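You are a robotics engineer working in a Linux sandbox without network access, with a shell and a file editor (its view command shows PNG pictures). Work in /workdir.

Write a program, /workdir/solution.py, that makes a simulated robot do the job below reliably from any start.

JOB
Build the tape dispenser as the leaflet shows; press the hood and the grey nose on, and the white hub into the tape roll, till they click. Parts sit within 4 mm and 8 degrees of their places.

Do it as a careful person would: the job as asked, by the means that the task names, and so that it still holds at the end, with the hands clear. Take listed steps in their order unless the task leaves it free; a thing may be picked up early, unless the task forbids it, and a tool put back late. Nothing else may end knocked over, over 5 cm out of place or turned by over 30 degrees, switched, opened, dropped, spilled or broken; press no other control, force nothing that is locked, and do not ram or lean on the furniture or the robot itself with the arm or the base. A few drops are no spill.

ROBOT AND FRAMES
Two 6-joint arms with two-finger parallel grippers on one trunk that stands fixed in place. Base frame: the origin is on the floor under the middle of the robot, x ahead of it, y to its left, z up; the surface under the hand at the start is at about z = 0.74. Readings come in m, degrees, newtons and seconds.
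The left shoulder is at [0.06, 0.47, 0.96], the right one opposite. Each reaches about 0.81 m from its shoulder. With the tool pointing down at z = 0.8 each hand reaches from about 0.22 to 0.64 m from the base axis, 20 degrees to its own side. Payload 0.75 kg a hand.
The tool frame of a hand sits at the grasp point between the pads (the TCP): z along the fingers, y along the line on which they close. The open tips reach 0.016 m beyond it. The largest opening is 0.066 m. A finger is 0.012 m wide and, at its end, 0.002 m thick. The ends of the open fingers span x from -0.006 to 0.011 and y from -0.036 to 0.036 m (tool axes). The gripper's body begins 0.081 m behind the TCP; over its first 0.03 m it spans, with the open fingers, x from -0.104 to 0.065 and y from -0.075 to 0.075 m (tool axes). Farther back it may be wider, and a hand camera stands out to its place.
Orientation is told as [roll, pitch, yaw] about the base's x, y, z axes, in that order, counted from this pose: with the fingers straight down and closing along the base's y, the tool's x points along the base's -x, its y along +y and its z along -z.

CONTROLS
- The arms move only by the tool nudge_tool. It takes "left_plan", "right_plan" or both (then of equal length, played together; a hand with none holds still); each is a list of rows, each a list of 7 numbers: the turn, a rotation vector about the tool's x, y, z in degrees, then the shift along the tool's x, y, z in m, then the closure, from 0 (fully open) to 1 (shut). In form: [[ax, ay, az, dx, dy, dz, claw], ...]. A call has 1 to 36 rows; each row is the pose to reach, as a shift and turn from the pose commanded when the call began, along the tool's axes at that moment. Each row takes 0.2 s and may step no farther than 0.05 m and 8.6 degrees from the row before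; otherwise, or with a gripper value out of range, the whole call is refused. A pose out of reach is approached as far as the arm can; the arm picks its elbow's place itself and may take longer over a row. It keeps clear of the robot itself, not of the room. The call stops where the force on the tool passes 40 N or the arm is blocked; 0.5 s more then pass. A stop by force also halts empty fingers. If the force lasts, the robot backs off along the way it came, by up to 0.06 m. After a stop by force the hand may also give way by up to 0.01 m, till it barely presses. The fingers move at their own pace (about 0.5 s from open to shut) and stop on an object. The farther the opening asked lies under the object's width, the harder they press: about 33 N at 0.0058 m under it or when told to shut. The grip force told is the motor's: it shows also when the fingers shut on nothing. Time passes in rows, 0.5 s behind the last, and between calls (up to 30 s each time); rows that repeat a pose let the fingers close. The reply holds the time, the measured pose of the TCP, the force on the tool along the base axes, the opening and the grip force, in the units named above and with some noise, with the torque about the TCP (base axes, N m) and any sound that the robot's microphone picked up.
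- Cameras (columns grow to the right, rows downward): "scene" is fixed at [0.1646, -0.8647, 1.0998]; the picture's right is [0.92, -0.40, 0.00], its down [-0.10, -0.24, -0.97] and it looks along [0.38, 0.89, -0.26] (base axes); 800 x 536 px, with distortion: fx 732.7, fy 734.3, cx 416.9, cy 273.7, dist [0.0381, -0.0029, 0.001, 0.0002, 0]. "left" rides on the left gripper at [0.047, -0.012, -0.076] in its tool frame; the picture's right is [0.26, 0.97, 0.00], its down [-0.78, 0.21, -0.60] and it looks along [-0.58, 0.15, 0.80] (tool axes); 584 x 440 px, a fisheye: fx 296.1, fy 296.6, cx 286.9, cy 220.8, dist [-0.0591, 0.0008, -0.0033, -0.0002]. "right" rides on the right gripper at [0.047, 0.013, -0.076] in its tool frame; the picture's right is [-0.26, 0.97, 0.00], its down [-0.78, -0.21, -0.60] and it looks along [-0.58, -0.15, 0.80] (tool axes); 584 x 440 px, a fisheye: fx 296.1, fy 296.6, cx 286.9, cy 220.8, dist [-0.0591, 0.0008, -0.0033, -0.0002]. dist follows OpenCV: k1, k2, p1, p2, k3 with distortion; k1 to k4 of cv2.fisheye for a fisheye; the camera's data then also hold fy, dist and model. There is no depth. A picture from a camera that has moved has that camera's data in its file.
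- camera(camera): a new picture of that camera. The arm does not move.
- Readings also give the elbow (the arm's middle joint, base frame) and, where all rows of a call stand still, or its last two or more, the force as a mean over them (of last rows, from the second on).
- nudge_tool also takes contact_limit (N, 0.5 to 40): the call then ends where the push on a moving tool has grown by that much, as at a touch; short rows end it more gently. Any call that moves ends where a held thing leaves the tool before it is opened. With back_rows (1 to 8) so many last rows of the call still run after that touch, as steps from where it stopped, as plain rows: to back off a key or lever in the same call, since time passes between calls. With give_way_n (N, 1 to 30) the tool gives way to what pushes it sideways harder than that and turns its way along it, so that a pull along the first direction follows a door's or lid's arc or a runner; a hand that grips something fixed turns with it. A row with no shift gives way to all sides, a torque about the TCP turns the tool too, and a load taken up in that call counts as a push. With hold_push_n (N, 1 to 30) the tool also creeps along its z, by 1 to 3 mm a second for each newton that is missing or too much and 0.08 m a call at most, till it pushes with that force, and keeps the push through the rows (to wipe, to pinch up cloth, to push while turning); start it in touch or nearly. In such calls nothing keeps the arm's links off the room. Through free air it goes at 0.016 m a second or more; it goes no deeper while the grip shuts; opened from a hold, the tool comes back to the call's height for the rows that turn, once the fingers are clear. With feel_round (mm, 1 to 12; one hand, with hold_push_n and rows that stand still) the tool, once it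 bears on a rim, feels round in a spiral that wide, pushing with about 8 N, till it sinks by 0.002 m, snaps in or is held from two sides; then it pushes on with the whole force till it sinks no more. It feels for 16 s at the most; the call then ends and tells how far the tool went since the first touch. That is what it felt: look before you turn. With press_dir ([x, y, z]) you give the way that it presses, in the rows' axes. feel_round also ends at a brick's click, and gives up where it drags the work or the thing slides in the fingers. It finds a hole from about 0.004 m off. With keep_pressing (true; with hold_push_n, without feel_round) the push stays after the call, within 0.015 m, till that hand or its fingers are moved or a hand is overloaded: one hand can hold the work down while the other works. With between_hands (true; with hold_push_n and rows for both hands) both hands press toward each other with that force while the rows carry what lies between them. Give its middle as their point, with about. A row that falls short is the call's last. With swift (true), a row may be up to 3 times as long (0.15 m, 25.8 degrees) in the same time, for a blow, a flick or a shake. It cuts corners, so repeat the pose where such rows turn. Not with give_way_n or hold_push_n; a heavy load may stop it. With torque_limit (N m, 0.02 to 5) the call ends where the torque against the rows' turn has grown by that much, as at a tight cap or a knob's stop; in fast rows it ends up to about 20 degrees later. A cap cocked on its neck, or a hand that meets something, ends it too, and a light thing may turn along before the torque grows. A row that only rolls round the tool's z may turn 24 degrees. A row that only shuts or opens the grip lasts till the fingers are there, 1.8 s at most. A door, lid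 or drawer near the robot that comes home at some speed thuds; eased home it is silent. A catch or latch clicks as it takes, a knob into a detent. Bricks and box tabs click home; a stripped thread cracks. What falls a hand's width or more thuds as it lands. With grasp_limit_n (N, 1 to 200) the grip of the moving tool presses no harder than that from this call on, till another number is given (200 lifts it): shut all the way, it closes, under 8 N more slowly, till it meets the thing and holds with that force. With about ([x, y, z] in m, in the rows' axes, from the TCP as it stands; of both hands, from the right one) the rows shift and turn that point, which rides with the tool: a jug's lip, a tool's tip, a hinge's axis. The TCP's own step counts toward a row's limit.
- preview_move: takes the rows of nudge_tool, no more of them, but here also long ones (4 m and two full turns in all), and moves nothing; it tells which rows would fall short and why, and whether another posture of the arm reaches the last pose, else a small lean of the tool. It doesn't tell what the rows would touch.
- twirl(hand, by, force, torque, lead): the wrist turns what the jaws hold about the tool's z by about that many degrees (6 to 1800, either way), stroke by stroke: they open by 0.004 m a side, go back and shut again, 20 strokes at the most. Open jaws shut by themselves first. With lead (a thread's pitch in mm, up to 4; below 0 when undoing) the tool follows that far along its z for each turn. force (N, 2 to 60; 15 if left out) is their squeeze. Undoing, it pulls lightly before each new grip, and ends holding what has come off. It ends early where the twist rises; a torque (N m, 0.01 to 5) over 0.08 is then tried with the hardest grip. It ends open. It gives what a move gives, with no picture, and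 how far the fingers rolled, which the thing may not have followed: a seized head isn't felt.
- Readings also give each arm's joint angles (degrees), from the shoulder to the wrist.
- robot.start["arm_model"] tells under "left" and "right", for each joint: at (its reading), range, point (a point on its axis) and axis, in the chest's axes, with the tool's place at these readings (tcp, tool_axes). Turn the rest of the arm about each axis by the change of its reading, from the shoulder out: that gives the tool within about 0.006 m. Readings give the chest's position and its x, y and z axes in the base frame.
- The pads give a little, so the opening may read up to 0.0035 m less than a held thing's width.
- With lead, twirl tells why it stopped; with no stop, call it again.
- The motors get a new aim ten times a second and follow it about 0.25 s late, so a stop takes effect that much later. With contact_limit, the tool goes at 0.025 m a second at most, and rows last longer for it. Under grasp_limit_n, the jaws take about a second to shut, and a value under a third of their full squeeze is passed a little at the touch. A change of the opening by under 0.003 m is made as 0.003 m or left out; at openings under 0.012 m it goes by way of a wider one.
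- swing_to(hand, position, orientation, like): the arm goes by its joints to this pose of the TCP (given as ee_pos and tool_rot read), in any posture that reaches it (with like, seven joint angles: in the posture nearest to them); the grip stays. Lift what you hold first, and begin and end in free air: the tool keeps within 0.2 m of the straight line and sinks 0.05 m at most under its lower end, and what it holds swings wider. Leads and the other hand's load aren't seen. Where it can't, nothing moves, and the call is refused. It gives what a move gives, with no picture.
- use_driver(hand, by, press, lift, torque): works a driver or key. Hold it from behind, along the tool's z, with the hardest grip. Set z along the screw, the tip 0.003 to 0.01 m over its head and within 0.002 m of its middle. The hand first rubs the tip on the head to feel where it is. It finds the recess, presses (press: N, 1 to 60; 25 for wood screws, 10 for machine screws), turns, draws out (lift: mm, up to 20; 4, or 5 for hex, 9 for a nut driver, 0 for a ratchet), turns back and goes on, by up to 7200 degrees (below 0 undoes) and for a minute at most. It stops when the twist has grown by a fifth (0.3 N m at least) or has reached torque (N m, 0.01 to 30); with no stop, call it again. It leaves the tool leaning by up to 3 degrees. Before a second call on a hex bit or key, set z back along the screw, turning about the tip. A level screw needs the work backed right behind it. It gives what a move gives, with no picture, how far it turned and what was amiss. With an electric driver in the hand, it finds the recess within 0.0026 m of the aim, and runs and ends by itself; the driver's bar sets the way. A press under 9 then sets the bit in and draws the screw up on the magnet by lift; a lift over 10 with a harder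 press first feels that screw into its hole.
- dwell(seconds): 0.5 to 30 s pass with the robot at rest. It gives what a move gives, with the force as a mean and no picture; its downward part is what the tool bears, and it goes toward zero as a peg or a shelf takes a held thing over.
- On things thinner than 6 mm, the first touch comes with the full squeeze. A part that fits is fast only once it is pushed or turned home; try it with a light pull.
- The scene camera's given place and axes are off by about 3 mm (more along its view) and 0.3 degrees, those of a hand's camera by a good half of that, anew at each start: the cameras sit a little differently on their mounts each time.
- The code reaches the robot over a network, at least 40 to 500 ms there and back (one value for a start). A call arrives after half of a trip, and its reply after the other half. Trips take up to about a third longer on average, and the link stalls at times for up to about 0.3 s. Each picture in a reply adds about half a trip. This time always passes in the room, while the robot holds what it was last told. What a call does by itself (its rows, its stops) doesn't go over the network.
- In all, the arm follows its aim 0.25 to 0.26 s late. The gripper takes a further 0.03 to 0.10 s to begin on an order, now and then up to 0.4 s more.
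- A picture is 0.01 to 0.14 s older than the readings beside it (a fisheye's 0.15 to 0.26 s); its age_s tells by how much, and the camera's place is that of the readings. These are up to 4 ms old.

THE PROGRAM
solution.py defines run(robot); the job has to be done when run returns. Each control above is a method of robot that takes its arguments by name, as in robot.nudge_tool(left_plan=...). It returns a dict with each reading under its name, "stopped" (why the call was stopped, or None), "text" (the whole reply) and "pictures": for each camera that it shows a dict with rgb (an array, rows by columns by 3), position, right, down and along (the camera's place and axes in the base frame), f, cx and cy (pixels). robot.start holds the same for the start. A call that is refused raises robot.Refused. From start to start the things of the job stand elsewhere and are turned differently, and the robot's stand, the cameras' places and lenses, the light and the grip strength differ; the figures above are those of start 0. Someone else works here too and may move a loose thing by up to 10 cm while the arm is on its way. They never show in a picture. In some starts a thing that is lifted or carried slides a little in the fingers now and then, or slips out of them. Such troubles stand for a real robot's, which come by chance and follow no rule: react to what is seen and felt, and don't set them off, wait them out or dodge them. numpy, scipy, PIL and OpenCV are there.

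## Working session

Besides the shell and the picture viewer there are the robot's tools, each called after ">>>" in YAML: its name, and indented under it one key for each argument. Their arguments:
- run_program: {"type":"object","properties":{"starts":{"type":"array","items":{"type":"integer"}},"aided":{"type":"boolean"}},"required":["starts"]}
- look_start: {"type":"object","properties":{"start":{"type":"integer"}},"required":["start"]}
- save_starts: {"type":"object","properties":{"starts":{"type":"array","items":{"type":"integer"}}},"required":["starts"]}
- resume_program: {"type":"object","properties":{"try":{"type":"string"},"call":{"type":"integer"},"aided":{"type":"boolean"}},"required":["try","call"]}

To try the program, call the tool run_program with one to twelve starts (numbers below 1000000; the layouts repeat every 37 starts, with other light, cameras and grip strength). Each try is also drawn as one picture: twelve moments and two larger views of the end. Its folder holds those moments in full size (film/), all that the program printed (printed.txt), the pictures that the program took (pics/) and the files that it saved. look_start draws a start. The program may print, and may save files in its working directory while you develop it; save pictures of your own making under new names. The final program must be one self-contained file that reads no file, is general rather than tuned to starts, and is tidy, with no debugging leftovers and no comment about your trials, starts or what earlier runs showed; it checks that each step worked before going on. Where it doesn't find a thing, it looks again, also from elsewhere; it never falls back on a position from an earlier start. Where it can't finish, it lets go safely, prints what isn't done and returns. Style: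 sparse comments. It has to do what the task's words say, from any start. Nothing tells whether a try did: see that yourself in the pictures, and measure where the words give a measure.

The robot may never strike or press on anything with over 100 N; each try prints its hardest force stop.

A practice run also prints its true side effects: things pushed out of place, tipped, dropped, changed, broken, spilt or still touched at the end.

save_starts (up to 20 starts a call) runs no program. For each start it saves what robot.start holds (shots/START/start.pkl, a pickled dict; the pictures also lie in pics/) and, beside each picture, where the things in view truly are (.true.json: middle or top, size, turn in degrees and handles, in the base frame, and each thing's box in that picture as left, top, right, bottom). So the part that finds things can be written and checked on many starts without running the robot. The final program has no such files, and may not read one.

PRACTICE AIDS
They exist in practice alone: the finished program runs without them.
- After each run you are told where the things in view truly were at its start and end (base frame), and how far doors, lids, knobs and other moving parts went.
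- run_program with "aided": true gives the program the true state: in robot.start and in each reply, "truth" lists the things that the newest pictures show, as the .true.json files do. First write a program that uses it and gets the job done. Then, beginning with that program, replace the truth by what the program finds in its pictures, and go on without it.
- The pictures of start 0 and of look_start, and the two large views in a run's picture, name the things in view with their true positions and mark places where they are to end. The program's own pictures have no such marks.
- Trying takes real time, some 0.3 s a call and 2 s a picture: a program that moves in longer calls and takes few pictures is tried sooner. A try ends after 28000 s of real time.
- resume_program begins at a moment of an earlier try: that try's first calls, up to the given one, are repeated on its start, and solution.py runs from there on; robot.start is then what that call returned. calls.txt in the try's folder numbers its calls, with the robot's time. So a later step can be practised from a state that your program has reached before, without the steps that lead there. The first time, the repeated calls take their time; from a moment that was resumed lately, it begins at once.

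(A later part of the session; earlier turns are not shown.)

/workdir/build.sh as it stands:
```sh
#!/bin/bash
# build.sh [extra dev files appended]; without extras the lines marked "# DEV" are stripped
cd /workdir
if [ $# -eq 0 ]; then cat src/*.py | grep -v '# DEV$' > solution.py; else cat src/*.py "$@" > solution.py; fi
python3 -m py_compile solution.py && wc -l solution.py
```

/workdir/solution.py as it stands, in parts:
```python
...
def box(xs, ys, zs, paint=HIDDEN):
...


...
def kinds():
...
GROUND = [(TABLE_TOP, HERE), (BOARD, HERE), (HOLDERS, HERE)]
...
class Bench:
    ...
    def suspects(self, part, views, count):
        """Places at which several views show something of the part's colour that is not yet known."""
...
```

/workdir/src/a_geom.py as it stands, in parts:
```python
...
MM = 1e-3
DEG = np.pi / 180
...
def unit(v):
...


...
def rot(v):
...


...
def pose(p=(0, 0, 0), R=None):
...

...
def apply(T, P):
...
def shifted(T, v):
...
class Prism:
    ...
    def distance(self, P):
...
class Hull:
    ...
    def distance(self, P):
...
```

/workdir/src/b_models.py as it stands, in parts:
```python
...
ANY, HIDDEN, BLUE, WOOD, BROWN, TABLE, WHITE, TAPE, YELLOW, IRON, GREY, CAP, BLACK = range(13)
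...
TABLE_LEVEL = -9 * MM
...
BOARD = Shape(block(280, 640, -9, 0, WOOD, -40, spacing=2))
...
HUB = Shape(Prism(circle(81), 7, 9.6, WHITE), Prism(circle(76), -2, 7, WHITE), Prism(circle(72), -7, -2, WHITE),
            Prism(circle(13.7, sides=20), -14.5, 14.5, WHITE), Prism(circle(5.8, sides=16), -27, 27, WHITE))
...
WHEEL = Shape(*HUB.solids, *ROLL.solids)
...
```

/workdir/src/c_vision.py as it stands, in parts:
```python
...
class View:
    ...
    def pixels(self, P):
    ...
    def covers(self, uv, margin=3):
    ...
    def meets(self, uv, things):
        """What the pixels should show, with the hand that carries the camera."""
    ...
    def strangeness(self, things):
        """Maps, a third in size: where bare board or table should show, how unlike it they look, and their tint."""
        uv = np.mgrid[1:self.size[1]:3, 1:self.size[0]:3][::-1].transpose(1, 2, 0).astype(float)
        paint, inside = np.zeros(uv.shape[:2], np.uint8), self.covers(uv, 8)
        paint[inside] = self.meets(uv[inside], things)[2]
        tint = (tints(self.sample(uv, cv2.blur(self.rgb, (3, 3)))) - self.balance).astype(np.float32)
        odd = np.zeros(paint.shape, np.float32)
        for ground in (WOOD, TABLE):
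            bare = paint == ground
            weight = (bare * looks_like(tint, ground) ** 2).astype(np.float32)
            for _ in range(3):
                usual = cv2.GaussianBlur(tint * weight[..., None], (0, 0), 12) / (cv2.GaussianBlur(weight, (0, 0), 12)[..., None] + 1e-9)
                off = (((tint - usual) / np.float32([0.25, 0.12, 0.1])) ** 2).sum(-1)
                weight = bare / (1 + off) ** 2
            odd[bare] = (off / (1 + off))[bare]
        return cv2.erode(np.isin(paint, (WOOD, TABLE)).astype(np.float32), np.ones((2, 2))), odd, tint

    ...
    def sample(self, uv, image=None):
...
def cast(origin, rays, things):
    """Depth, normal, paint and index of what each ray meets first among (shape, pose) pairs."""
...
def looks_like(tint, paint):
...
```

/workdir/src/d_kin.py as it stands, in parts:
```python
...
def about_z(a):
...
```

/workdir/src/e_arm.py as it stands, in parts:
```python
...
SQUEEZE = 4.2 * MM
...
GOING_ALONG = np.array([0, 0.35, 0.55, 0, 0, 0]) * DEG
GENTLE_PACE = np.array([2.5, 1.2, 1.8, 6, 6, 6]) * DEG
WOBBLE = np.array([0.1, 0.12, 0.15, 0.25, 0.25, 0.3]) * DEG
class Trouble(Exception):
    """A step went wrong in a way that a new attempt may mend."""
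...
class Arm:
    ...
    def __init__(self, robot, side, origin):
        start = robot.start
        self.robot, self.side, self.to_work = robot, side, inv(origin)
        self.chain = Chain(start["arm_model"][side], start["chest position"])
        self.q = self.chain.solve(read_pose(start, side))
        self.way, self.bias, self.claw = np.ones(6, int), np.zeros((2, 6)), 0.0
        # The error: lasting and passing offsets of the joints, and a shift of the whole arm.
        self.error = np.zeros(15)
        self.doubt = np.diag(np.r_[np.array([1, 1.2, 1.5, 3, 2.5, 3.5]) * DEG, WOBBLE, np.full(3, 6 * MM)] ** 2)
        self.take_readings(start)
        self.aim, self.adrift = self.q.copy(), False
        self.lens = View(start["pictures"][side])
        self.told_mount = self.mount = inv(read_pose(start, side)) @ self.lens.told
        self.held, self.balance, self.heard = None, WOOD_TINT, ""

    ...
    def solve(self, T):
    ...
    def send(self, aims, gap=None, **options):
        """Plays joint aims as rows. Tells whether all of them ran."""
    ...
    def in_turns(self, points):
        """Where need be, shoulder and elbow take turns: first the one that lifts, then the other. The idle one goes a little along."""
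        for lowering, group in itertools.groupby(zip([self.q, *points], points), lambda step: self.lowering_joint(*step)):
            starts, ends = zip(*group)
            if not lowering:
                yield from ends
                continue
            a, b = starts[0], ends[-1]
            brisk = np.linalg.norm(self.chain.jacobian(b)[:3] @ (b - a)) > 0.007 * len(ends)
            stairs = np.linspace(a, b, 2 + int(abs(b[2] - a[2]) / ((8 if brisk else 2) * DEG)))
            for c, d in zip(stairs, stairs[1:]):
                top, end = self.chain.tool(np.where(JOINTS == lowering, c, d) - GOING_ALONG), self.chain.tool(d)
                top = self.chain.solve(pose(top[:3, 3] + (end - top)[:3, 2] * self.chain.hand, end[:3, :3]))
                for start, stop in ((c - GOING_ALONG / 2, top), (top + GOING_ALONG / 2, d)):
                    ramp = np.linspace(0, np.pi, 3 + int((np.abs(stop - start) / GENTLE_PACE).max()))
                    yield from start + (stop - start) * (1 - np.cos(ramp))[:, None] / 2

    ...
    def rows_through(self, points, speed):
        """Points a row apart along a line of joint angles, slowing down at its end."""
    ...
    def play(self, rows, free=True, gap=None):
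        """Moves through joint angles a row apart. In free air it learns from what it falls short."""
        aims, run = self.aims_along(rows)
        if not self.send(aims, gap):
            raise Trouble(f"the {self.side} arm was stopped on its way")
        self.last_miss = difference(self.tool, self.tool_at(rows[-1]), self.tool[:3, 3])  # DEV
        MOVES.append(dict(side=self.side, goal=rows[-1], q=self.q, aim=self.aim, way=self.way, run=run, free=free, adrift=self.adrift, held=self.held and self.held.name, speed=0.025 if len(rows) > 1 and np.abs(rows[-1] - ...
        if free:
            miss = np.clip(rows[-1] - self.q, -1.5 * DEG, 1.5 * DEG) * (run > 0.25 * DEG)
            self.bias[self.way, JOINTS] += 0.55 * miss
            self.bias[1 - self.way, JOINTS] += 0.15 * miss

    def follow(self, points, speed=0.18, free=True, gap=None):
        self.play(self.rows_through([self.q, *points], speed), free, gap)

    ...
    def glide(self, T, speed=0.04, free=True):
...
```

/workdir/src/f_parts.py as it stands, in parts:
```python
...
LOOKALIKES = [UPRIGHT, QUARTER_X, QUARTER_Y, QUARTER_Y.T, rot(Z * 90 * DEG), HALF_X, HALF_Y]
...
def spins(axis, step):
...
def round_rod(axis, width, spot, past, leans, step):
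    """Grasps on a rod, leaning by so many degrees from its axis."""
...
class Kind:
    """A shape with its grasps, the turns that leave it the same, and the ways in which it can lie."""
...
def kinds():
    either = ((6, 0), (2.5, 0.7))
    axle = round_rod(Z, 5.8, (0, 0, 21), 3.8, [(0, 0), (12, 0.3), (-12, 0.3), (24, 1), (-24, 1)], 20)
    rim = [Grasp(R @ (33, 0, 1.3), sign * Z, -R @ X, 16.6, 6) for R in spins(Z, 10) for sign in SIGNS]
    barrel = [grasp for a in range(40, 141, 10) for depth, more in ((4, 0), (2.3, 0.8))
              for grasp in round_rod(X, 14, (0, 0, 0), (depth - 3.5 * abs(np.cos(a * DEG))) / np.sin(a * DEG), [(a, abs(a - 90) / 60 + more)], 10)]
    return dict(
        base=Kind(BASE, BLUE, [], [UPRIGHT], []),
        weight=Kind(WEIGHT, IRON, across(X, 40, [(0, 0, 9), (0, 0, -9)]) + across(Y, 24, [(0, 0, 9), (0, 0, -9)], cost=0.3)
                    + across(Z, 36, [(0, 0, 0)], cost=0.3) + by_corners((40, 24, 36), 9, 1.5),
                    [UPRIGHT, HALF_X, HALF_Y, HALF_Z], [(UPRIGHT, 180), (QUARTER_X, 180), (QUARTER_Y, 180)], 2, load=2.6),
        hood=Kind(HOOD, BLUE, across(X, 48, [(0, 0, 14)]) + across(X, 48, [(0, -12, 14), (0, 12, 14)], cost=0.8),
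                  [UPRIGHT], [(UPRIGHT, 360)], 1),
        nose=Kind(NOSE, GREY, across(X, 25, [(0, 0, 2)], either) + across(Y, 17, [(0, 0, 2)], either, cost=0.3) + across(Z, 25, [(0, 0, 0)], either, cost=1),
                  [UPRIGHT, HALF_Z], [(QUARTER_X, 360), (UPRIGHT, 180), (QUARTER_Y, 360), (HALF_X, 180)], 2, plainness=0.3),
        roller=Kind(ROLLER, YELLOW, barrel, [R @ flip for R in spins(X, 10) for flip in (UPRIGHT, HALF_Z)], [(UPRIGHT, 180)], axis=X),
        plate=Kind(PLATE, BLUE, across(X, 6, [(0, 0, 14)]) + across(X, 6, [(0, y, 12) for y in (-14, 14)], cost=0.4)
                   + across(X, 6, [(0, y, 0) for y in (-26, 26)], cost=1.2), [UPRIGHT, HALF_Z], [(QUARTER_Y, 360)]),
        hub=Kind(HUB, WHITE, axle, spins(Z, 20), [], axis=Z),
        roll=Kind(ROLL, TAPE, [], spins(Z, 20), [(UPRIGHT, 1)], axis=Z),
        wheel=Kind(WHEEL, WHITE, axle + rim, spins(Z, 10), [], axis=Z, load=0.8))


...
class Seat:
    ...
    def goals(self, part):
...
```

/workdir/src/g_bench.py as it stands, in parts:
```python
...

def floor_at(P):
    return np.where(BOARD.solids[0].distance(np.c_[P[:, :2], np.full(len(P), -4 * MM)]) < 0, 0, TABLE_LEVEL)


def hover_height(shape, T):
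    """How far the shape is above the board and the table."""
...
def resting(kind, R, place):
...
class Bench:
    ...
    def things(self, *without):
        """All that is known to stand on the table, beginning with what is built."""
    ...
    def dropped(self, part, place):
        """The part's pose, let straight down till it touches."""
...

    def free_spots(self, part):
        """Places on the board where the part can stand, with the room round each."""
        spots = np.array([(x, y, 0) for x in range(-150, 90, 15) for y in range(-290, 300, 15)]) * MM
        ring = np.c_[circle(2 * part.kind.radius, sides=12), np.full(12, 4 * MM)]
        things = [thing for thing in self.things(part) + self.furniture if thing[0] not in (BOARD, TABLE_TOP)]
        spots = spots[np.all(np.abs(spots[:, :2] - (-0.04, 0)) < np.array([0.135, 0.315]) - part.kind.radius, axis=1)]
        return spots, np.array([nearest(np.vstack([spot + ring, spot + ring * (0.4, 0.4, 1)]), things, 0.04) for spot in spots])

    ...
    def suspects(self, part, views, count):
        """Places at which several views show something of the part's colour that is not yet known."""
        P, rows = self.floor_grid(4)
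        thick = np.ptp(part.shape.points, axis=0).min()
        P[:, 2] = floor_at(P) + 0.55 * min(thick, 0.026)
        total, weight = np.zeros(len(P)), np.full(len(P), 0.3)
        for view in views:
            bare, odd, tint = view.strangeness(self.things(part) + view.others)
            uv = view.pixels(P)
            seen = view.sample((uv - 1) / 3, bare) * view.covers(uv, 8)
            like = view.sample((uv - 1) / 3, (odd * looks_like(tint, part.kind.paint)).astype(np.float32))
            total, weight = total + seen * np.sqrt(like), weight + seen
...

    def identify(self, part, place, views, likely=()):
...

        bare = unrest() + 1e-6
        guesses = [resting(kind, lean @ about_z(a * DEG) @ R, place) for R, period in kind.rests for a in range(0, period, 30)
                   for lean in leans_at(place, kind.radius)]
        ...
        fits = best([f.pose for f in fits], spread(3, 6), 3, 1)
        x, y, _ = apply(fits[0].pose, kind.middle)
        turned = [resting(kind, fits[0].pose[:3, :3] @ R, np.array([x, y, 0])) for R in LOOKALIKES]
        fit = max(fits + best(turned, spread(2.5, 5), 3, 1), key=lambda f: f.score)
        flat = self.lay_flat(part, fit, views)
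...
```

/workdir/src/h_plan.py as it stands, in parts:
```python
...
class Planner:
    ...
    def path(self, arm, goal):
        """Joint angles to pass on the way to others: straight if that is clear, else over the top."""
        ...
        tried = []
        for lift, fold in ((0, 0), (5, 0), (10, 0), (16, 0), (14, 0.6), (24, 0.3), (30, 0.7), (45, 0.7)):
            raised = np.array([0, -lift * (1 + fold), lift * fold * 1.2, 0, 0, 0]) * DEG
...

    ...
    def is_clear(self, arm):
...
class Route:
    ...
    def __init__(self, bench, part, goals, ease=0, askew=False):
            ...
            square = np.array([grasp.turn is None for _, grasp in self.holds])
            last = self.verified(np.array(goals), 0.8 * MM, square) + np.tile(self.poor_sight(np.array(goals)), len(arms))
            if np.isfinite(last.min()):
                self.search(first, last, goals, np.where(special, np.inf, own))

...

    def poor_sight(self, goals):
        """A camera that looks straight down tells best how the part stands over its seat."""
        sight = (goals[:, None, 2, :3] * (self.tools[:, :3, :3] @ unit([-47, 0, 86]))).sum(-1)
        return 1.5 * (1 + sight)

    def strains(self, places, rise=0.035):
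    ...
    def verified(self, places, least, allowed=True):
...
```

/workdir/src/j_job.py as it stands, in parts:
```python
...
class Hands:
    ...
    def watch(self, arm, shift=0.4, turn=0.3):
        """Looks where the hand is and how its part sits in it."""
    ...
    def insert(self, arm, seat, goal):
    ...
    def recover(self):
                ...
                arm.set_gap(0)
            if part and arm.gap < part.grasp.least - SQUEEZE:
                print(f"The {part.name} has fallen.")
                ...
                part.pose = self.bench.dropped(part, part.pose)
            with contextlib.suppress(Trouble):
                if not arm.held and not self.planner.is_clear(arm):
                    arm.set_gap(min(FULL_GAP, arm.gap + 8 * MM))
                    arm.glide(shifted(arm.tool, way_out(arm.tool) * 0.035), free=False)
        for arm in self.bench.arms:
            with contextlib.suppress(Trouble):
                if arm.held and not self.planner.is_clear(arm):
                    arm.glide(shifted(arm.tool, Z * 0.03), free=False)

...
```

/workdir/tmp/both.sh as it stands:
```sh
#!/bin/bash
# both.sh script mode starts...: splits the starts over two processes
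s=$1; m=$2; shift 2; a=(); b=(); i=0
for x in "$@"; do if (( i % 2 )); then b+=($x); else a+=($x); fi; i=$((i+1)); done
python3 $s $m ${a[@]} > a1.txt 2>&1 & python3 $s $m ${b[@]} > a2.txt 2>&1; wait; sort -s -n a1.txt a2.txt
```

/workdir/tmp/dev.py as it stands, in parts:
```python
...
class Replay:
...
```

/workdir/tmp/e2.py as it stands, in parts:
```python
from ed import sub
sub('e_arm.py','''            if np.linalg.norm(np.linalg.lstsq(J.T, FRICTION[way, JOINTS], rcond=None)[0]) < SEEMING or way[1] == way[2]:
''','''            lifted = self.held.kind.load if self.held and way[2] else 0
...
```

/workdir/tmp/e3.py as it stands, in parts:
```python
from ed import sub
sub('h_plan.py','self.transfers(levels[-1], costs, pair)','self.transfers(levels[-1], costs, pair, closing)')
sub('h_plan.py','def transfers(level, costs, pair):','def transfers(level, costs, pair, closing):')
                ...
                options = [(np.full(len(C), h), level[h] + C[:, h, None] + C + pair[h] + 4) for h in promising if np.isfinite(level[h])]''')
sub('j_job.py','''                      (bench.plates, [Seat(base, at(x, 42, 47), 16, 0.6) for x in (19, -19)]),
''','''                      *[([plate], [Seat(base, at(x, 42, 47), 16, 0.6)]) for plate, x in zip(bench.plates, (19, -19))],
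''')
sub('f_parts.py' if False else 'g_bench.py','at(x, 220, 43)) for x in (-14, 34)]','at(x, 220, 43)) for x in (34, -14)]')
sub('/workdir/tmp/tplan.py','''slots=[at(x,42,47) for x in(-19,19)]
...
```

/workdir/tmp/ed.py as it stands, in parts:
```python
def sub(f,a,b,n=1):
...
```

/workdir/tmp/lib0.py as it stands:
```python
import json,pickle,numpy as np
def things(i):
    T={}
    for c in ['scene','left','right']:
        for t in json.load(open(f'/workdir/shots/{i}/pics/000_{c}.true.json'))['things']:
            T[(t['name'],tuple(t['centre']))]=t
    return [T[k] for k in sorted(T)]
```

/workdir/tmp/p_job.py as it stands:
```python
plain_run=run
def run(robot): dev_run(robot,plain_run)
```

```bash
cd /workdir && python3 - <<'E'
import sys; sys.path.insert(0,'tmp')
from ed import sub
# A
sub('e_arm.py',"GENTLE_PACE = np.array([2.5, 1.2, 1.8, 6, 6, 6]) * DEG","GENTLE_PACE = np.array([2.5, 0.7, 1.3, 6, 6, 6]) * DEG")
sub('e_arm.py',"self.way, self.bias, self.claw = np.ones(6, int), np.zeros((2, 6)), 0.0","self.way, self.bias, self.claw, self.pace = np.ones(6, int), np.zeros((2, 6)), 0.0, 1.0")
sub('e_arm.py',"(np.abs(stop - start) / GENTLE_PACE).max()","(np.abs(stop - start) / GENTLE_PACE).max() / self.pace")
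sub('e_arm.py',"""        if not self.send(aims, gap):
            raise Trouble(f"the {self.side} arm was stopped on its way")
""","""        if not self.send(aims, gap):
            self.pace = max(0.35, 0.6 * self.pace)
            raise Trouble(f"the {self.side} arm was stopped on its way")
        self.pace = min(1.0, 1.1 * self.pace)
""")
sub('e_arm.py',"self.play(self.rows_through([self.q, *points], speed), free, gap)","self.play(self.rows_through([self.q, *points], speed * self.pace), free, gap)")
# B
sub('h_plan.py',"((0, 0), (5, 0), (10, 0), (16, 0), (14, 0.6)","((0, 0), (2, 0), (4, 0), (6.5, 0), (9, 0), (12, 0), (16, 0), (14, 0.6)")
# C
sub('h_plan.py',"""            last = self.verified(np.array(goals), 0.8 * MM, square) + np.tile(self.poor_sight(np.array(goals)), len(arms))
""","""            last = self.verified(np.array(goals), 0.8 * MM, square) + self.drawbacks(np.array(goals))
""")
sub('h_plan.py','''    def poor_sight(self, goals):
        """A camera that looks straight down tells best how the part stands over its seat."""
        sight = (goals[:, None, 2, :3] * (self.tools[:, :3, :3] @ unit([-47, 0, 86]))).sum(-1)
        return 1.5 * (1 + sight)
''','''    def drawbacks(self, goals):
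        """A camera that looks straight down tells best how the part stands over its seat, and a short way is the safest."""
        sight = (goals[:, None, 2, :3] * (self.tools[:, :3, :3] @ unit([-47, 0, 86]))).sum(-1)
        ways = [np.abs(arm.solve(goals[:, None] @ self.tools) - arm.solve(self.part.pose @ self.tools)).sum(-1) for arm in self.bench.arms]
        return np.hstack([1.5 * (1 + sight) + 0.15 * np.nan_to_num(way) for way in ways])
''')
# D
sub('j_job.py',"""            with contextlib.suppress(Trouble):
                if arm.held and not self.planner.is_clear(arm):
                    arm.glide(shifted(arm.tool, Z * 0.03), free=False)
""","""            with contextlib.suppress(Trouble):
                if arm.held and not self.planner.is_clear(arm):
                    arm.glide(shifted(arm.tool, Z * 0.03), free=False)
            with contextlib.suppress(Trouble):
                if arm.held:
                    self.watch(arm, 1, 2)
""")
sub('j_job.py',"if part and arm.gap < part.grasp.least - SQUEEZE:","if part and arm.has_lost:")
# E, G
sub('f_parts.py',"""    axle = round_rod(Z, 5.8, (0, 0, 21), 3.8, [(0, 0), (12, 0.3), (-12, 0.3), (24, 1), (-24, 1)], 20)
""","""    axle = [grasp for end in (Z, -Z) for grasp in round_rod(end, 5.8, 21 * end, 3.8, [(0, 0), (12, 0.3), (-12, 0.3), (24, 1), (-24, 1)], 20)]
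""")
sub('f_parts.py',"hub=Kind(HUB, WHITE, axle, spins(Z, 20), [], axis=Z)","hub=Kind(HUB, WHITE, axle, spins(Z, 20), [(rot(X * a * DEG), 360) for a in (31, 155)], axis=Z)")
sub('f_parts.py',"wheel=Kind(WHEEL, WHITE, axle + rim, spins(Z, 10), [], axis=Z, load=0.8)","wheel=Kind(WHEEL, WHITE, axle + rim, spins(Z, 10), [(rot(X * a * DEG), 360) for a in (24, 90, 156)], axis=Z, load=0.8)")
# F
sub('c_vision.py','''        """Maps, a third in size: where bare board or table should show, how unlike it they look, and their tint."""''',
 '''        """Maps, a third in size: how far off the things should show, how unlike them the picture looks, and its tint."""''')
sub('c_vision.py',"""        paint, inside = np.zeros(uv.shape[:2], np.uint8), self.covers(uv, 8)
        paint[inside] = self.meets(uv[inside], things)[2]
""","""        depth, paint, inside = np.zeros(uv.shape[:2], np.float32), np.zeros(uv.shape[:2], np.uint8), self.covers(uv, 8)
        depth[inside], _, paint[inside], _ = self.meets(uv[inside], things)
""")
sub('c_vision.py',"        odd = np.zeros(paint.shape, np.float32)\n","        odd = cv2.erode((1 - looks_like(tint, paint)).astype(np.float32), np.ones((2, 2)))\n")
sub('c_vision.py',"return cv2.erode(np.isin(paint, (WOOD, TABLE)).astype(np.float32), np.ones((2, 2))), odd, tint","return cv2.erode(depth * (paint > HIDDEN), np.ones((2, 2))), odd, tint")
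sub('g_bench.py',"""        P[:, 2] = floor_at(P) + 0.55 * min(thick, 0.026)
""","""        P[:, 2] = self.top_at(P, part) + 0.55 * min(thick, 0.026)
""")
sub('g_bench.py',"""            bare, odd, tint = view.strangeness(self.things(part) + view.others)
            uv = view.pixels(P)
            seen = view.sample((uv - 1) / 3, bare) * view.covers(uv, 8)
""","""            depth, odd, tint = view.strangeness(self.things(part) + view.others)
            uv = view.pixels(P)
            seen = (view.sample((uv - 1) / 3, depth) > np.linalg.norm(P - view.pose[:3, 3], axis=1) - 4 * MM) * view.covers(uv, 8)
""")
sub('g_bench.py','''def floor_at(P):
    return np.where(BOARD.solids[0].distance(np.c_[P[:, :2], np.full(len(P), -4 * MM)]) < 0, 0, TABLE_LEVEL)


''','')
sub('g_bench.py','''    def free_spots(self, part):''','''    def top_at(self, P, part):
        """The height of what would bear the part at each of some places."""
        rays = unit(P - 8 * Z)
        return np.maximum(8 + rays[:, 2] * cast(8 * Z, rays, self.things(part))[0], TABLE_LEVEL)

    def laid(self, part, R, place):
        """The part's pose, turned by R and resting at a place, be it on the floor or on another thing."""
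        T, top = resting(part.kind, R, place), self.top_at(place[None], part)[0]
        return T if top < MM else self.dropped(part, shifted(T, Z * (top + 0.02)))

    def free_spots(self, part):''')
sub('g_bench.py',"""        guesses = [resting(kind, lean @ about_z(a * DEG) @ R, place) for R""","""        guesses = [self.laid(part, lean @ about_z(a * DEG) @ R, place) for R""")
sub('g_bench.py',"""        x, y, _ = apply(fits[0].pose, kind.middle)
        turned = [resting(kind, fits[0].pose[:3, :3] @ R, np.array([x, y, 0])) for R in LOOKALIKES]
""","""        turned = [self.laid(part, fits[0].pose[:3, :3] @ R, apply(fits[0].pose, kind.middle)) for R in LOOKALIKES]
""")
E
grep -n "floor_at" src/*; ls tmp/*.py | tr '\n' ' '; ls -t tmp/*.py | head -20
```

```text
tmp/ba.py tmp/calls.py tmp/data.py tmp/dbg_nose.py tmp/dev.py tmp/e1.py tmp/e2.py tmp/e3.py tmp/ed.py tmp/edge.py tmp/fing.py tmp/fr.py tmp/geo.py tmp/grab.py tmp/lib0.py tmp/mk_lift.py tmp/mont.py tmp/mv.py tmp/mv2.py tmp/mv3.py tmp/mv4.py tmp/p_grip.py tmp/p_ident.py tmp/p_ilc.py tmp/p_job.py tmp/p_lift.py tmp/p_lift_data.py tmp/p_servo.py tmp/p_servo2.py tmp/p_survey.py tmp/p_x1.py tmp/rec.py tmp/rect.py tmp/rp.py tmp/s1.py tmp/s2.py tmp/seem.py tmp/seem2.py tmp/seem3.py tmp/st.py tmp/t.py tmp/t2.py tmp/t3.py tmp/t4.py tmp/t5.py tmp/t6.py tmp/t7.py tmp/t8.py tmp/tint2.py tmp/tpl2.py tmp/tpl3.py tmp/tplan.py tmp/why.py tmp/p_lift_data.py
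tmp/p_lift.py
tmp/seem3.py
tmp/mk_lift.py
tmp/tplan.py
tmp/e3.py
tmp/tpl3.py
tmp/tpl2.py
tmp/e2.py
tmp/seem2.py
tmp/seem.py
tmp/e1.py
tmp/tint2.py
tmp/edge.py
tmp/mv4.py
tmp/mv3.py
tmp/fr.py
tmp/calls.py
tmp/rec.py
tmp/why.py
```

```bash
cd /workdir/tmp && cat > tsus.py <<'E'
"""replays a run with its own code up to the n-th call of a Finder method, then swaps in the current code"""
from dev import *
import io,contextlib
class Hit(BaseException): pass
def upto(run,cls,method,nth=1):
    R=Replay(run); G={'__name__':'x'}; exec(compile(open(R.dir+'/solution.py').read(),'sol','exec'),G); G['Recorder'].save=lambda s,**k:None
    old=getattr(G[cls],method); box=dict(n=0)
    def hook(self,*a,**k):
        box['n']+=1
        if box['n']==nth: box.update(self=self,args=a); raise Hit
        return old(self,*a,**k)
    setattr(G[cls],method,hook)
    try:
        with contextlib.redirect_stdout(io.StringIO()): G['run'](R)
    except Hit: pass
    setattr(G[cls],method,old)
    return G,box['self'],box['args'],R
def renew(finder):
    for o in [finder,finder.bench,finder.planner,*finder.views,*finder.bench.arms]: o.__class__=globals()[type(o).__name__]
    K=kinds(); old=finder.bench.kinds
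    for p in finder.bench.parts+[finder.bench.wheel]:
        p.kind=K[next(n for n,k in old.items() if k is p.kind)]; p.shape=p.kind.shape
    finder.bench.kinds=K
    GROUND[:]=GROUND
if __name__=='__main__':
  for run in sys.argv[2:]:
    G,f,a,R=upto('015_start'+run,'Finder','candidates'); b=f.bench
    parts=[b.hood,b.weights[0],b.nose]
    o=[b.suspects(p,f.views,4) for p in parts]; renew(f); t=time.time(); n=[b.suspects(p,f.views,4) for p in parts]
    for p,x,y in zip(parts,o,n): print(run,p.name,[tuple((v[:2]*1e3).round().astype(int).tolist()) for v in x],'->',[tuple((v*1e3).round().astype(int).tolist()) for v in y])
E
./both.sh tsus.py x 0 1 6 13 16 23 26 28
```

```text
0 hood [(-20, -298), (196, 30), (196, -94), (112, 58)] -> [(-16, -298, 14), (196, 26, 5), (196, -94, 5), (112, 58, 5)]
0 weight [(92, 54), (92, -298), (-172, -234), (132, 46)] -> [(92, 54, 13), (92, -298, 13), (-172, -234, 13), (132, 46, 4)]
0 nose [(100, 58), (-172, -238), (96, -302), (128, 58)] -> [(100, 58, 0), (-172, -238, 9), (92, -294, 9), (128, 58, 0)]
1 hood [(-68, -258), (196, 142), (124, -218), (4, -346)] -> [(-68, -258, 14), (196, 142, 5), (124, -218, 5), (92, -66, 14)]
1 weight [(116, -214), (76, -62), (4, -338), (-100, 230)] -> [(116, -214, 4), (76, -62, 13), (4, -338, 4), (-104, 234, 13)]
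1 nose [(116, -214), (76, -70), (4, -342), (136, -234)] -> [(124, -218, 0), (76, -66, 9), (104, -198, 0), (4, -342, 0)]
6 hood [(-188, -226), (136, -110), (136, -174), (-24, -206)] -> [(-184, -226, 5), (136, -110, 5), (136, -174, 5), (-24, -206, 14)]
6 weight [(124, -162), (120, -98), (-24, -202), (156, -122)] -> [(124, -162, 4), (120, -98, 4), (-24, -202, 13), (156, -122, 4)]
6 nose [(124, -158), (120, -98), (-20, -206), (144, -114)] -> [(124, -158, 0), (120, -98, 0), (-20, -206, 9), (144, -114, 0)]
13 hood [(-204, -86), (196, -166), (196, -230), (196, -102)] -> [(-204, -86, 5), (196, -166, 5), (196, -230, 5), (196, -102, 5)]
13 weight [(112, -166), (88, 34), (-32, 138), (-180, -62)] -> [(112, -162, 4), (88, 34, 13), (-32, 138, 13), (-180, -62, 4)]
13 nose [(112, -166), (92, 30), (-28, 134), (132, -186)] -> [(112, -166, 0), (92, 30, 9), (-28, 134, 9), (132, -186, 0)]
16 hood [(-156, -266), (132, 94), (196, -242), (120, -62)] -> [(-156, -266, 14), (132, 94, 5), (196, -242, 5), (120, -62, 5)]
16 weight [(132, 90), (112, -66), (-148, -30), (-100, 222)] -> [(132, 90, 4), (112, -66, 4), (-148, -30, 13), (-96, 218, 13)]
16 nose [(-148, -26), (136, 82), (120, -58), (136, 110)] -> [(-148, -26, 9), (136, 82, 0), (120, -62, 0), (136, 110, 0)]
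23 hood [(-204, -206), (96, 102), (-112, -118), (116, -130)] -> [(-204, -206, 5), (96, 102, 14), (-112, -118, 14), (116, -130, 5)]
23 weight [(100, -126), (80, 102), (-112, -118), (-144, 42)] -> [(100, -122, 4), (80, 102, 13), (-112, -118, 13), (-88, 210, 13)]
23 nose [(104, -122), (-112, -118), (88, 98), (104, -150)] -> [(-112, -118, 9), (88, 98, 9), (108, -122, 0), (96, -146, 9)]
26 hood [(-36, -194), (128, -118), (108, 86), (-204, 178)] -> [(-32, -198, 14), (128, -118, 5), (112, 86, 5), (-204, 178, 5)]
26 weight [(92, 86), (120, -118), (-204, 178), (-144, 46)] -> [(92, 86, 13), (120, -118, 4), (-204, 178, 4), (-104, 186, 13)]
26 nose [(96, 90), (116, -118), (-200, 178), (144, -122)] -> [(92, 86, 9), (120, -118, 0), (120, 90, 0), (-200, 178, 0)]
28 hood [(-136, -262), (136, 110), (-152, -198), (80, -22)] -> [(-136, -262, 14), (136, 110, 5), (80, -22, 14), (-152, -198, 14)]
28 weight [(64, -18), (132, 110), (-152, -198), (100, -38)] -> [(68, -18, 13), (132, 110, 4), (-152, -198, 13), (-172, -238, 13)]
28 nose [(68, -18), (-152, -198), (124, 106), (152, 106)] -> [(72, -18, 9), (-148, -198, 9), (124, 110, 0), (152, 106, 0)]
```

```bash
cd /workdir
cd tmp && ./both.sh tplan.py a 0 2 9 16 | cut -c1-220; ./both.sh tplan.py b 0 6 | cut -c1-250; cd .. && ./build.sh tmp/rec.py tmp/p_job.py
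```

```text
0 [ 0.55 -0.07] | we 13.6 R34s16:55>55b,R24:20>20s | we 1.9 R40:20>20s | ho 3.2 R48:10>10s | no 4.6 R25:40>50s 3s
2 [ 0.55 -0.07] | we 2.1 R24:30>30s | we 1.9 R40:20>20s | ho 2.9 R48:20>20s | no 4.9 R25:30>60s 2s
9 [ 0.55 -0.02] | we 2.2 R24:30>30s | we 3.6 R40:30>30s | ho 2.4 R48:30>30s | no 5.3 R25:30>60s 3s
16 [0.55 0.03] | we 11.4 R24:52>65b,R24:40>40s | we 8.7 L40:35>55s | ho 3.4 R48:40>40s | no 7.8 L25:10>10b,R25:30>60s 6s
0 [ 0.55 -0.07] | ro 3.0 R14:20>20s | si 10.0 L6:50>58a,R6:46>50s | si 2.8 L6:50>50s | hu 1.3 L6:12>12s | wh 6.8 L6:0>50a,R17:41>50s 5s
6 [0.5  0.03] | ro 3.5 L14:20>28s | si 0.8 L6:30>30s | si 0.5 L6:20>20s | hu 0.4 L6:0>0s | wh 7.1 L6:0>50a,R17:41>60s 6s
2193 solution.py
```

>>> run_program:
  starts: [113,120,129,131,135,140,147,114,116,118,119,122]

```text
start 113: the program ran to its end; ended at 630 s after 350 calls; force stops 0; side effects: none; picture: runs/018_start113/film.png
truly, at the start (base frame, m): side plate middle [0.536, 0.15, 0.792], turned -90.0 degrees; iron weight middle [0.607, -0.406, 0.758], turned 102.0 degrees; side plate middle [0.584, 0.15, 0.792], turned -90.0 degrees; iron weight middle [0.621, -0.21, 0.767], turned -35.0 degrees; guide roller middle [0.43, -0.135, 0.76], turned -90.0 degrees; tape hub middle [0.435, 0.0, 0.778], turned -90.0 degrees; weight hood middle [0.499, -0.311, 0.77], turned 168.0 degrees; grey tape nose middle [0.374, -0.131, 0.757], turned 0.0 degrees; new tape roll middle [0.435, 0.14, 0.779], turned -90.0 degrees; dispenser work board middle [0.51, -0.07, 0.758], turned -90.0 degrees; dispenser base middle [0.55, -0.07, 0.76], turned -90.0 degrees
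truly, at the end (base frame, m): side plate middle [0.531, -0.027, 0.796], turned -90.0 degrees; side plate middle [0.569, -0.027, 0.796], turned -90.0 degrees; guide roller middle [0.552, -0.107, 0.805], turned -89.0 degrees; tape hub middle [0.552, -0.027, 0.824], turned 91.0 degrees; weight hood middle [0.551, -0.123, 0.792], turned -89.0 degrees; grey tape nose middle [0.551, -0.141, 0.81], turned -90.0 degrees; new tape roll middle [0.552, -0.027, 0.824], turned 91.0 degrees
The tape dispenser is built.

start 120: the program ran to its end; ended at 690 s after 345 calls; force stops 0; side effects: none; picture: runs/018_start120/film.png
truly, at the start (base frame, m): side plate middle [0.536, 0.2, 0.792], turned -90.0 degrees; iron weight middle [0.631, -0.228, 0.767], turned -31.0 degrees; side plate middle [0.584, 0.2, 0.792], turned -90.0 degrees; iron weight middle [0.644, -0.296, 0.767], turned -19.0 degrees; guide roller middle [0.43, -0.085, 0.76], turned -90.0 degrees; tape hub middle [0.435, 0.05, 0.778], turned -90.0 degrees; weight hood middle [0.5, -0.262, 0.77], turned 99.0 degrees; grey tape nose middle [0.401, -0.177, 0.757], turned -33.0 degrees; new tape roll middle [0.435, 0.19, 0.779], turned -90.0 degrees; dispenser work board middle [0.51, -0.02, 0.758], turned -90.0 degrees; dispenser base middle [0.55, -0.02, 0.76], turned -90.0 degrees
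truly, at the end (base frame, m): side plate middle [0.53, 0.021, 0.796], turned -90.0 degrees; side plate middle [0.568, 0.021, 0.796], turned -90.0 degrees; guide roller middle [0.55, -0.059, 0.805], turned -90.0 degrees; tape hub middle [0.548, 0.021, 0.824], turned 90.0 degrees; weight hood middle [0.55, -0.075, 0.792], turned -90.0 degrees; grey tape nose middle [0.55, -0.093, 0.81], turned -89.0 degrees; new tape roll middle [0.548, 0.021, 0.824], turned 90.0 degrees
Trying again, as the nose is not where it was.
The tape dispenser is built.

start 129: the program ran to its end; ended at 1221 s after 548 calls; force stops 0; side effects: none; picture: runs/018_start129/film.png
truly, at the start (base frame, m): side plate middle [0.536, 0.25, 0.792], turned -90.0 degrees; iron weight middle [0.676, -0.142, 0.752], turned 1.0 degrees; side plate middle [0.584, 0.25, 0.792], turned -90.0 degrees; iron weight middle [0.632, -0.063, 0.767], turned -80.0 degrees; guide roller middle [0.43, -0.035, 0.76], turned -90.0 degrees; tape hub middle [0.435, 0.1, 0.778], turned -90.0 degrees; weight hood middle [0.427, -0.19, 0.77], turned 103.0 degrees; grey tape nose middle [0.348, -0.186, 0.748], turned 22.0 degrees; new tape roll middle [0.435, 0.24, 0.779], turned -90.0 degrees; dispenser work board middle [0.51, 0.03, 0.758], turned -90.0 degrees; dispenser base middle [0.55, 0.03, 0.76], turned -90.0 degrees
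truly, at the end (base frame, m): side plate middle [0.531, 0.074, 0.796], turned -90.0 degrees; side plate middle [0.57, 0.074, 0.796], turned -90.0 degrees; guide roller middle [0.55, -0.005, 0.805], turned -89.0 degrees; tape hub middle [0.551, 0.074, 0.824], turned 90.0 degrees; weight hood middle [0.55, -0.022, 0.792], turned -90.0 degrees; grey tape nose middle [0.55, -0.04, 0.81], turned -90.0 degrees; new tape roll middle [0.551, 0.074, 0.824], turned 90.0 degrees
Trying again, as the nose does not go in.
Trying again, as the nose does not go in.
Trying again, as the nose does not go in.
Trying again, as the nose is not where it was.
The tape dispenser is built.

start 131: the program ran to its end; ended at 664 s after 369 calls; force stops 0; side effects: none; picture: runs/018_start131/film.png
truly, at the start (base frame, m): side plate middle [0.536, 0.15, 0.792], turned -90.0 degrees; iron weight middle [0.638, -0.305, 0.767], turned -78.0 degrees; side plate middle [0.584, 0.15, 0.792], turned -90.0 degrees; iron weight middle [0.637, -0.128, 0.767], turned 102.0 degrees; guide roller middle [0.43, -0.136, 0.76], turned -90.0 degrees; tape hub middle [0.435, 0.0, 0.778], turned -90.0 degrees; weight hood middle [0.497, -0.25, 0.77], turned 36.0 degrees; grey tape nose middle [0.403, -0.181, 0.757], turned 94.0 degrees; new tape roll middle [0.435, 0.14, 0.779], turned -90.0 degrees; dispenser work board middle [0.51, -0.07, 0.758], turned -90.0 degrees; dispenser base middle [0.55, -0.07, 0.76], turned -90.0 degrees; bright steel tab middle [0.675, -0.639, 0.764], turned -90.0 degrees; blue pack middle [0.68, -0.77, 0.755], turned -90.0 degrees; rusty reject tab middle [0.675, -0.603, 0.764], turned -90.0 degrees; black plastic sleeve middle [0.675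, -0.567, 0.761], turned -90.0 degrees
truly, at the end (base frame, m): side plate middle [0.532, -0.028, 0.796], turned -90.0 degrees; side plate middle [0.569, -0.028, 0.796], turned -90.0 degrees; guide roller middle [0.549, -0.108, 0.805], turned -90.0 degrees; tape hub middle [0.549, -0.028, 0.824], turned 90.0 degrees; weight hood middle [0.55, -0.124, 0.792], turned -90.0 degrees; grey tape nose middle [0.55, -0.142, 0.81], turned -89.0 degrees; new tape roll middle [0.549, -0.028, 0.824], turned 90.0 degrees
The tape dispenser is built.

start 135: the program ran to its end; ended at 755 s after 377 calls; force stops 0; side effects: none; picture: runs/018_start135/film.png
truly, at the start (base frame, m): side plate middle [0.536, 0.2, 0.792], turned -90.0 degrees; iron weight middle [0.644, -0.107, 0.767], turned 149.0 degrees; side plate middle [0.584, 0.2, 0.792], turned -90.0 degrees; iron weight middle [0.64, 0.065, 0.767], turned 146.0 degrees; guide roller middle [0.43, -0.085, 0.76], turned -90.0 degrees; tape hub middle [0.435, 0.05, 0.778], turned -90.0 degrees; weight hood middle [0.393, -0.306, 0.77], turned 83.0 degrees; grey tape nose middle [0.489, -0.129, 0.757], turned -102.0 degrees; new tape roll middle [0.435, 0.19, 0.779], turned -90.0 degrees; dispenser work board middle [0.51, -0.02, 0.758], turned -90.0 degrees; dispenser base middle [0.55, -0.02, 0.76], turned -90.0 degrees
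truly, at the end (base frame, m): side plate middle [0.532, 0.021, 0.796], turned -90.0 degrees; side plate middle [0.57, 0.021, 0.796], turned -90.0 degrees; guide roller middle [0.55, -0.059, 0.805], turned -90.0 degrees; tape hub middle [0.55, 0.022, 0.824], turned 90.0 degrees; weight hood middle [0.551, -0.075, 0.792], turned -90.0 degrees; grey tape nose middle [0.551, -0.093, 0.81], turned -90.0 degrees; new tape roll middle [0.55, 0.022, 0.824], turned 90.0 degrees
The tape dispenser is built.

start 140: the program ran to its end; ended at 1052 s after 574 calls; force stops 1, the hardest at 40 N; side effects: none; picture: runs/018_start140/film.png
truly, at the start (base frame, m): side plate middle [0.536, 0.25, 0.792], turned -90.0 degrees; iron weight middle [0.634, -0.083, 0.767], turned 158.0 degrees; side plate middle [0.584, 0.25, 0.792], turned -90.0 degrees; iron weight middle [0.683, -0.151, 0.752], turned 29.0 degrees; guide roller middle [0.43, -0.035, 0.76], turned -90.0 degrees; tape hub middle [0.435, 0.1, 0.778], turned -90.0 degrees; weight hood middle [0.374, -0.234, 0.77], turned -66.0 degrees; grey tape nose middle [0.57, -0.355, 0.748], turned 115.0 degrees; new tape roll middle [0.435, 0.24, 0.779], turned -90.0 degrees; dispenser work board middle [0.51, 0.03, 0.758], turned -90.0 degrees; dispenser base middle [0.55, 0.03, 0.76], turned -90.0 degrees
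truly, at the end (base frame, m): side plate middle [0.531, 0.069, 0.796], turned -90.0 degrees; side plate middle [0.569, 0.069, 0.796], turned -90.0 degrees; guide roller middle [0.552, -0.01, 0.805], turned -90.0 degrees; tape hub middle [0.552, 0.069, 0.824], turned 90.0 degrees; weight hood middle [0.55, -0.026, 0.792], turned -91.0 degrees; grey tape nose middle [0.55, -0.044, 0.81], turned 89.0 degrees; new tape roll middle [0.552, 0.069, 0.824], turned 90.0 degrees
Trying again, as the nose is not where it was.
Trying again, as the nose does not go in.
Trying again, as the nose is not where it was.
The tape dispenser is built.

start 147: the program ran to its end; ended at 719 s after 398 calls; force stops 0; side effects: none; picture: runs/018_start147/film.png
truly, at the start (base frame, m): side plate middle [0.536, 0.2, 0.792], turned -90.0 degrees; iron weight middle [0.637, 0.073, 0.767], turned -161.0 degrees; side plate middle [0.584, 0.2, 0.792], turned -90.0 degrees; iron weight middle [0.658, -0.244, 0.765], turned -120.0 degrees; guide roller middle [0.43, -0.086, 0.76], turned -90.0 degrees; tape hub middle [0.435, 0.05, 0.778], turned -90.0 degrees; weight hood middle [0.423, -0.354, 0.767], turned 94.0 degrees; grey tape nose middle [0.568, -0.309, 0.757], turned 6.0 degrees; new tape roll middle [0.435, 0.19, 0.779], turned -90.0 degrees; dispenser work board middle [0.51, -0.02, 0.758], turned -90.0 degrees; dispenser base middle [0.55, -0.02, 0.76], turned -90.0 degrees
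truly, at the end (base frame, m): side plate middle [0.532, 0.024, 0.796], turned -90.0 degrees; side plate middle [0.57, 0.023, 0.796], turned -90.0 degrees; guide roller middle [0.551, -0.057, 0.805], turned -90.0 degrees; tape hub middle [0.552, 0.024, 0.824], turned 90.0 degrees; weight hood middle [0.551, -0.073, 0.792], turned -90.0 degrees; grey tape nose middle [0.551, -0.091, 0.81], turned -90.0 degrees; new tape roll middle [0.552, 0.024, 0.824], turned 90.0 degrees
Trying again, as the left hand does not get to the hub.
The tape dispenser is built.

start 114: the program ran to its end; ended at 682 s after 379 calls; force stops 0; side effects: none; picture: runs/018_start114/film.png
truly, at the start (base frame, m): side plate middle [0.486, 0.25, 0.792], turned -90.0 degrees; iron weight middle [0.633, -0.265, 0.752], turned -31.0 degrees; side plate middle [0.534, 0.25, 0.792], turned -90.0 degrees; iron weight middle [0.623, -0.176, 0.758], turned -158.0 degrees; guide roller middle [0.38, -0.035, 0.76], turned -90.0 degrees; tape hub middle [0.385, 0.1, 0.778], turned -90.0 degrees; weight hood middle [0.366, -0.18, 0.77], turned 120.0 degrees; grey tape nose middle [0.297, 0.087, 0.748], turned -130.0 degrees; new tape roll middle [0.385, 0.24, 0.779], turned -90.0 degrees; dispenser work board middle [0.46, 0.03, 0.758], turned -90.0 degrees; dispenser base middle [0.5, 0.03, 0.76], turned -90.0 degrees
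truly, at the end (base frame, m): side plate middle [0.481, 0.071, 0.796], turned -90.0 degrees; side plate middle [0.519, 0.07, 0.796], turned -90.0 degrees; guide roller middle [0.498, -0.009, 0.805], turned -91.0 degrees; tape hub middle [0.498, 0.07, 0.824], turned 90.0 degrees; weight hood middle [0.499, -0.025, 0.792], turned -91.0 degrees; grey tape nose middle [0.499, -0.043, 0.81], turned -91.0 degrees; new tape roll middle [0.498, 0.07, 0.824], turned 90.0 degrees; black plastic sleeve middle [0.625, -0.467, 0.761], turned -90.0 degrees; bright steel tab middle [0.625, -0.431, 0.764], turned -90.0 degrees
The tape dispenser is built.

start 116: the program ran to its end; ended at 1937 s after 815 calls; force stops 4, the hardest at 50 N; side effects: td nose on the floor; picture: runs/018_start116/film.png
truly, at the start (base frame, m): side plate middle [0.486, 0.2, 0.792], turned -90.0 degrees; iron weight middle [0.572, -0.043, 0.767], turned 151.0 degrees; side plate middle [0.534, 0.2, 0.792], turned -90.0 degrees; iron weight middle [0.615, -0.209, 0.758], turned -179.0 degrees; guide roller middle [0.38, -0.086, 0.76], turned -90.0 degrees; tape hub middle [0.385, 0.05, 0.778], turned -90.0 degrees; weight hood middle [0.459, -0.205, 0.77], turned 96.0 degrees; grey tape nose middle [0.308, -0.253, 0.753], turned -179.0 degrees; new tape roll middle [0.385, 0.19, 0.779], turned -90.0 degrees; dispenser work board middle [0.46, -0.02, 0.758], turned -90.0 degrees; dispenser base middle [0.5, -0.02, 0.76], turned -90.0 degrees
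truly, at the end (base frame, m): side plate middle [0.488, 0.203, 0.792], turned -90.0 degrees; side plate middle [0.536, 0.204, 0.792], turned -90.0 degrees; guide roller middle [0.384, -0.083, 0.76], turned -90.0 degrees; tape hub middle [0.388, 0.053, 0.778], turned -90.0 degrees; weight hood middle [0.504, -0.069, 0.792], turned -90.0 degrees; grey tape nose middle [0.523, -0.734, 0.012], turned -62.0 degrees; new tape roll middle [0.387, 0.193, 0.779], turned -90.0 degrees
t in seats
           ~~~~~~~~~~~~~~~~^^^^^^^^^^^^^^^^^^^^^^^^^^^^^^^^^^^^^^^^^^^^^^^^^^^^^^^^^^^^^^^^^^^^^^^^^^^^^^^^^^^
  File "solution.py", line 1836, in find
    raise Failure(f"the {part.name} is not to be found")
<run_path>.Failure: the nose is not to be found
Stopping, as the nose is not to be found.
Not done: fitting the nose, fitting the roller, fitting the side plate, fitting the side plate, fitting the hu

start 118: the program ran to its end; ended at 808 s after 383 calls; force stops 0; side effects: none; picture: runs/018_start118/film.png
truly, at the start (base frame, m): side plate middle [0.486, 0.25, 0.792], turned -90.0 degrees; iron weight middle [0.592, -0.036, 0.767], turned 47.0 degrees; side plate middle [0.534, 0.25, 0.792], turned -90.0 degrees; iron weight middle [0.548, -0.27, 0.767], turned -21.0 degrees; guide roller middle [0.38, -0.035, 0.76], turned -90.0 degrees; tape hub middle [0.385, 0.1, 0.778], turned -90.0 degrees; weight hood middle [0.361, -0.183, 0.77], turned 95.0 degrees; grey tape nose middle [0.382, 0.017, 0.757], turned 128.0 degrees; new tape roll middle [0.385, 0.24, 0.779], turned -90.0 degrees; dispenser work board middle [0.46, 0.03, 0.758], turned -90.0 degrees; dispenser base middle [0.5, 0.03, 0.76], turned -90.0 degrees
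truly, at the end (base frame, m): side plate middle [0.481, 0.071, 0.796], turned -90.0 degrees; side plate middle [0.519, 0.071, 0.796], turned -90.0 degrees; guide roller middle [0.501, -0.009, 0.805], turned -90.0 degrees; tape hub middle [0.5, 0.071, 0.824], turned 90.0 degrees; weight hood middle [0.5, -0.025, 0.792], turned -91.0 degrees; grey tape nose middle [0.499, -0.043, 0.81], turned -91.0 degrees; new tape roll middle [0.5, 0.071, 0.824], turned 90.0 degrees; black plastic sleeve middle [0.625, -0.467, 0.761], turned -90.0 degrees
The tape dispenser is built.

start 119: the program ran to its end; ended at 564 s after 320 calls; force stops 0; side effects: none; picture: runs/018_start119/film.png
truly, at the start (base frame, m): side plate middle [0.486, 0.2, 0.792], turned -90.0 degrees; iron weight middle [0.619, -0.162, 0.763], turned -105.0 degrees; side plate middle [0.534, 0.2, 0.792], turned -90.0 degrees; iron weight middle [0.598, -0.057, 0.767], turned 66.0 degrees; guide roller middle [0.38, -0.086, 0.76], turned -90.0 degrees; tape hub middle [0.385, 0.05, 0.778], turned -90.0 degrees; weight hood middle [0.303, -0.116, 0.767], turned -43.0 degrees; grey tape nose middle [0.358, -0.258, 0.757], turned 35.0 degrees; new tape roll middle [0.385, 0.19, 0.779], turned -90.0 degrees; dispenser work board middle [0.46, -0.02, 0.758], turned -90.0 degrees; dispenser base middle [0.5, -0.02, 0.76], turned -90.0 degrees
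truly, at the end (base frame, m): side plate middle [0.48, 0.021, 0.796], turned -90.0 degrees; side plate middle [0.518, 0.021, 0.796], turned -90.0 degrees; guide roller middle [0.499, -0.059, 0.805], turned -91.0 degrees; tape hub middle [0.499, 0.021, 0.824], turned 90.0 degrees; weight hood middle [0.499, -0.075, 0.792], turned -91.0 degrees; grey tape nose middle [0.499, -0.093, 0.81], turned -91.0 degrees; new tape roll middle [0.499, 0.021, 0.824], turned 90.0 degrees
The tape dispenser is built.

start 122: the program ran to its end; ended at 881 s after 404 calls; force stops 0; side effects: none; picture: runs/018_start122/film.png
truly, at the start (base frame, m): side plate middle [0.486, 0.25, 0.792], turned -90.0 degrees; iron weight middle [0.519, -0.32, 0.752], turned 150.0 degrees; side plate middle [0.534, 0.25, 0.792], turned -90.0 degrees; iron weight middle [0.597, -0.055, 0.767], turned 18.0 degrees; guide roller middle [0.38, -0.036, 0.76], turned -90.0 degrees; tape hub middle [0.385, 0.1, 0.778], turned -90.0 degrees; weight hood middle [0.373, -0.263, 0.77], turned 77.0 degrees; grey tape nose middle [0.29, 0.064, 0.748], turned -8.0 degrees; new tape roll middle [0.385, 0.24, 0.779], turned -90.0 degrees; dispenser work board middle [0.46, 0.03, 0.758], turned -90.0 degrees; dispenser base middle [0.5, 0.03, 0.76], turned -90.0 degrees; tape dispenser leaflet middle [0.751, 0.078, 0.873], turned -96.0 degrees
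truly, at the end (base frame, m): side plate middle [0.481, 0.072, 0.796], turned -90.0 degrees; side plate middle [0.519, 0.071, 0.796], turned -90.0 degrees; guide roller middle [0.499, -0.008, 0.805], turned -90.0 degrees; tape hub middle [0.5, 0.072, 0.824], turned 90.0 degrees; weight hood middle [0.499, -0.024, 0.792], turned -90.0 degrees; grey tape nose middle [0.499, -0.042, 0.81], turned -90.0 degrees; new tape roll middle [0.5, 0.072, 0.824], turned 90.0 degrees; black plastic sleeve middle [0.625, -0.467, 0.761], turned -90.0 degrees
Trying again, as the weight is not where it was.
The tape dispenser is built.
```

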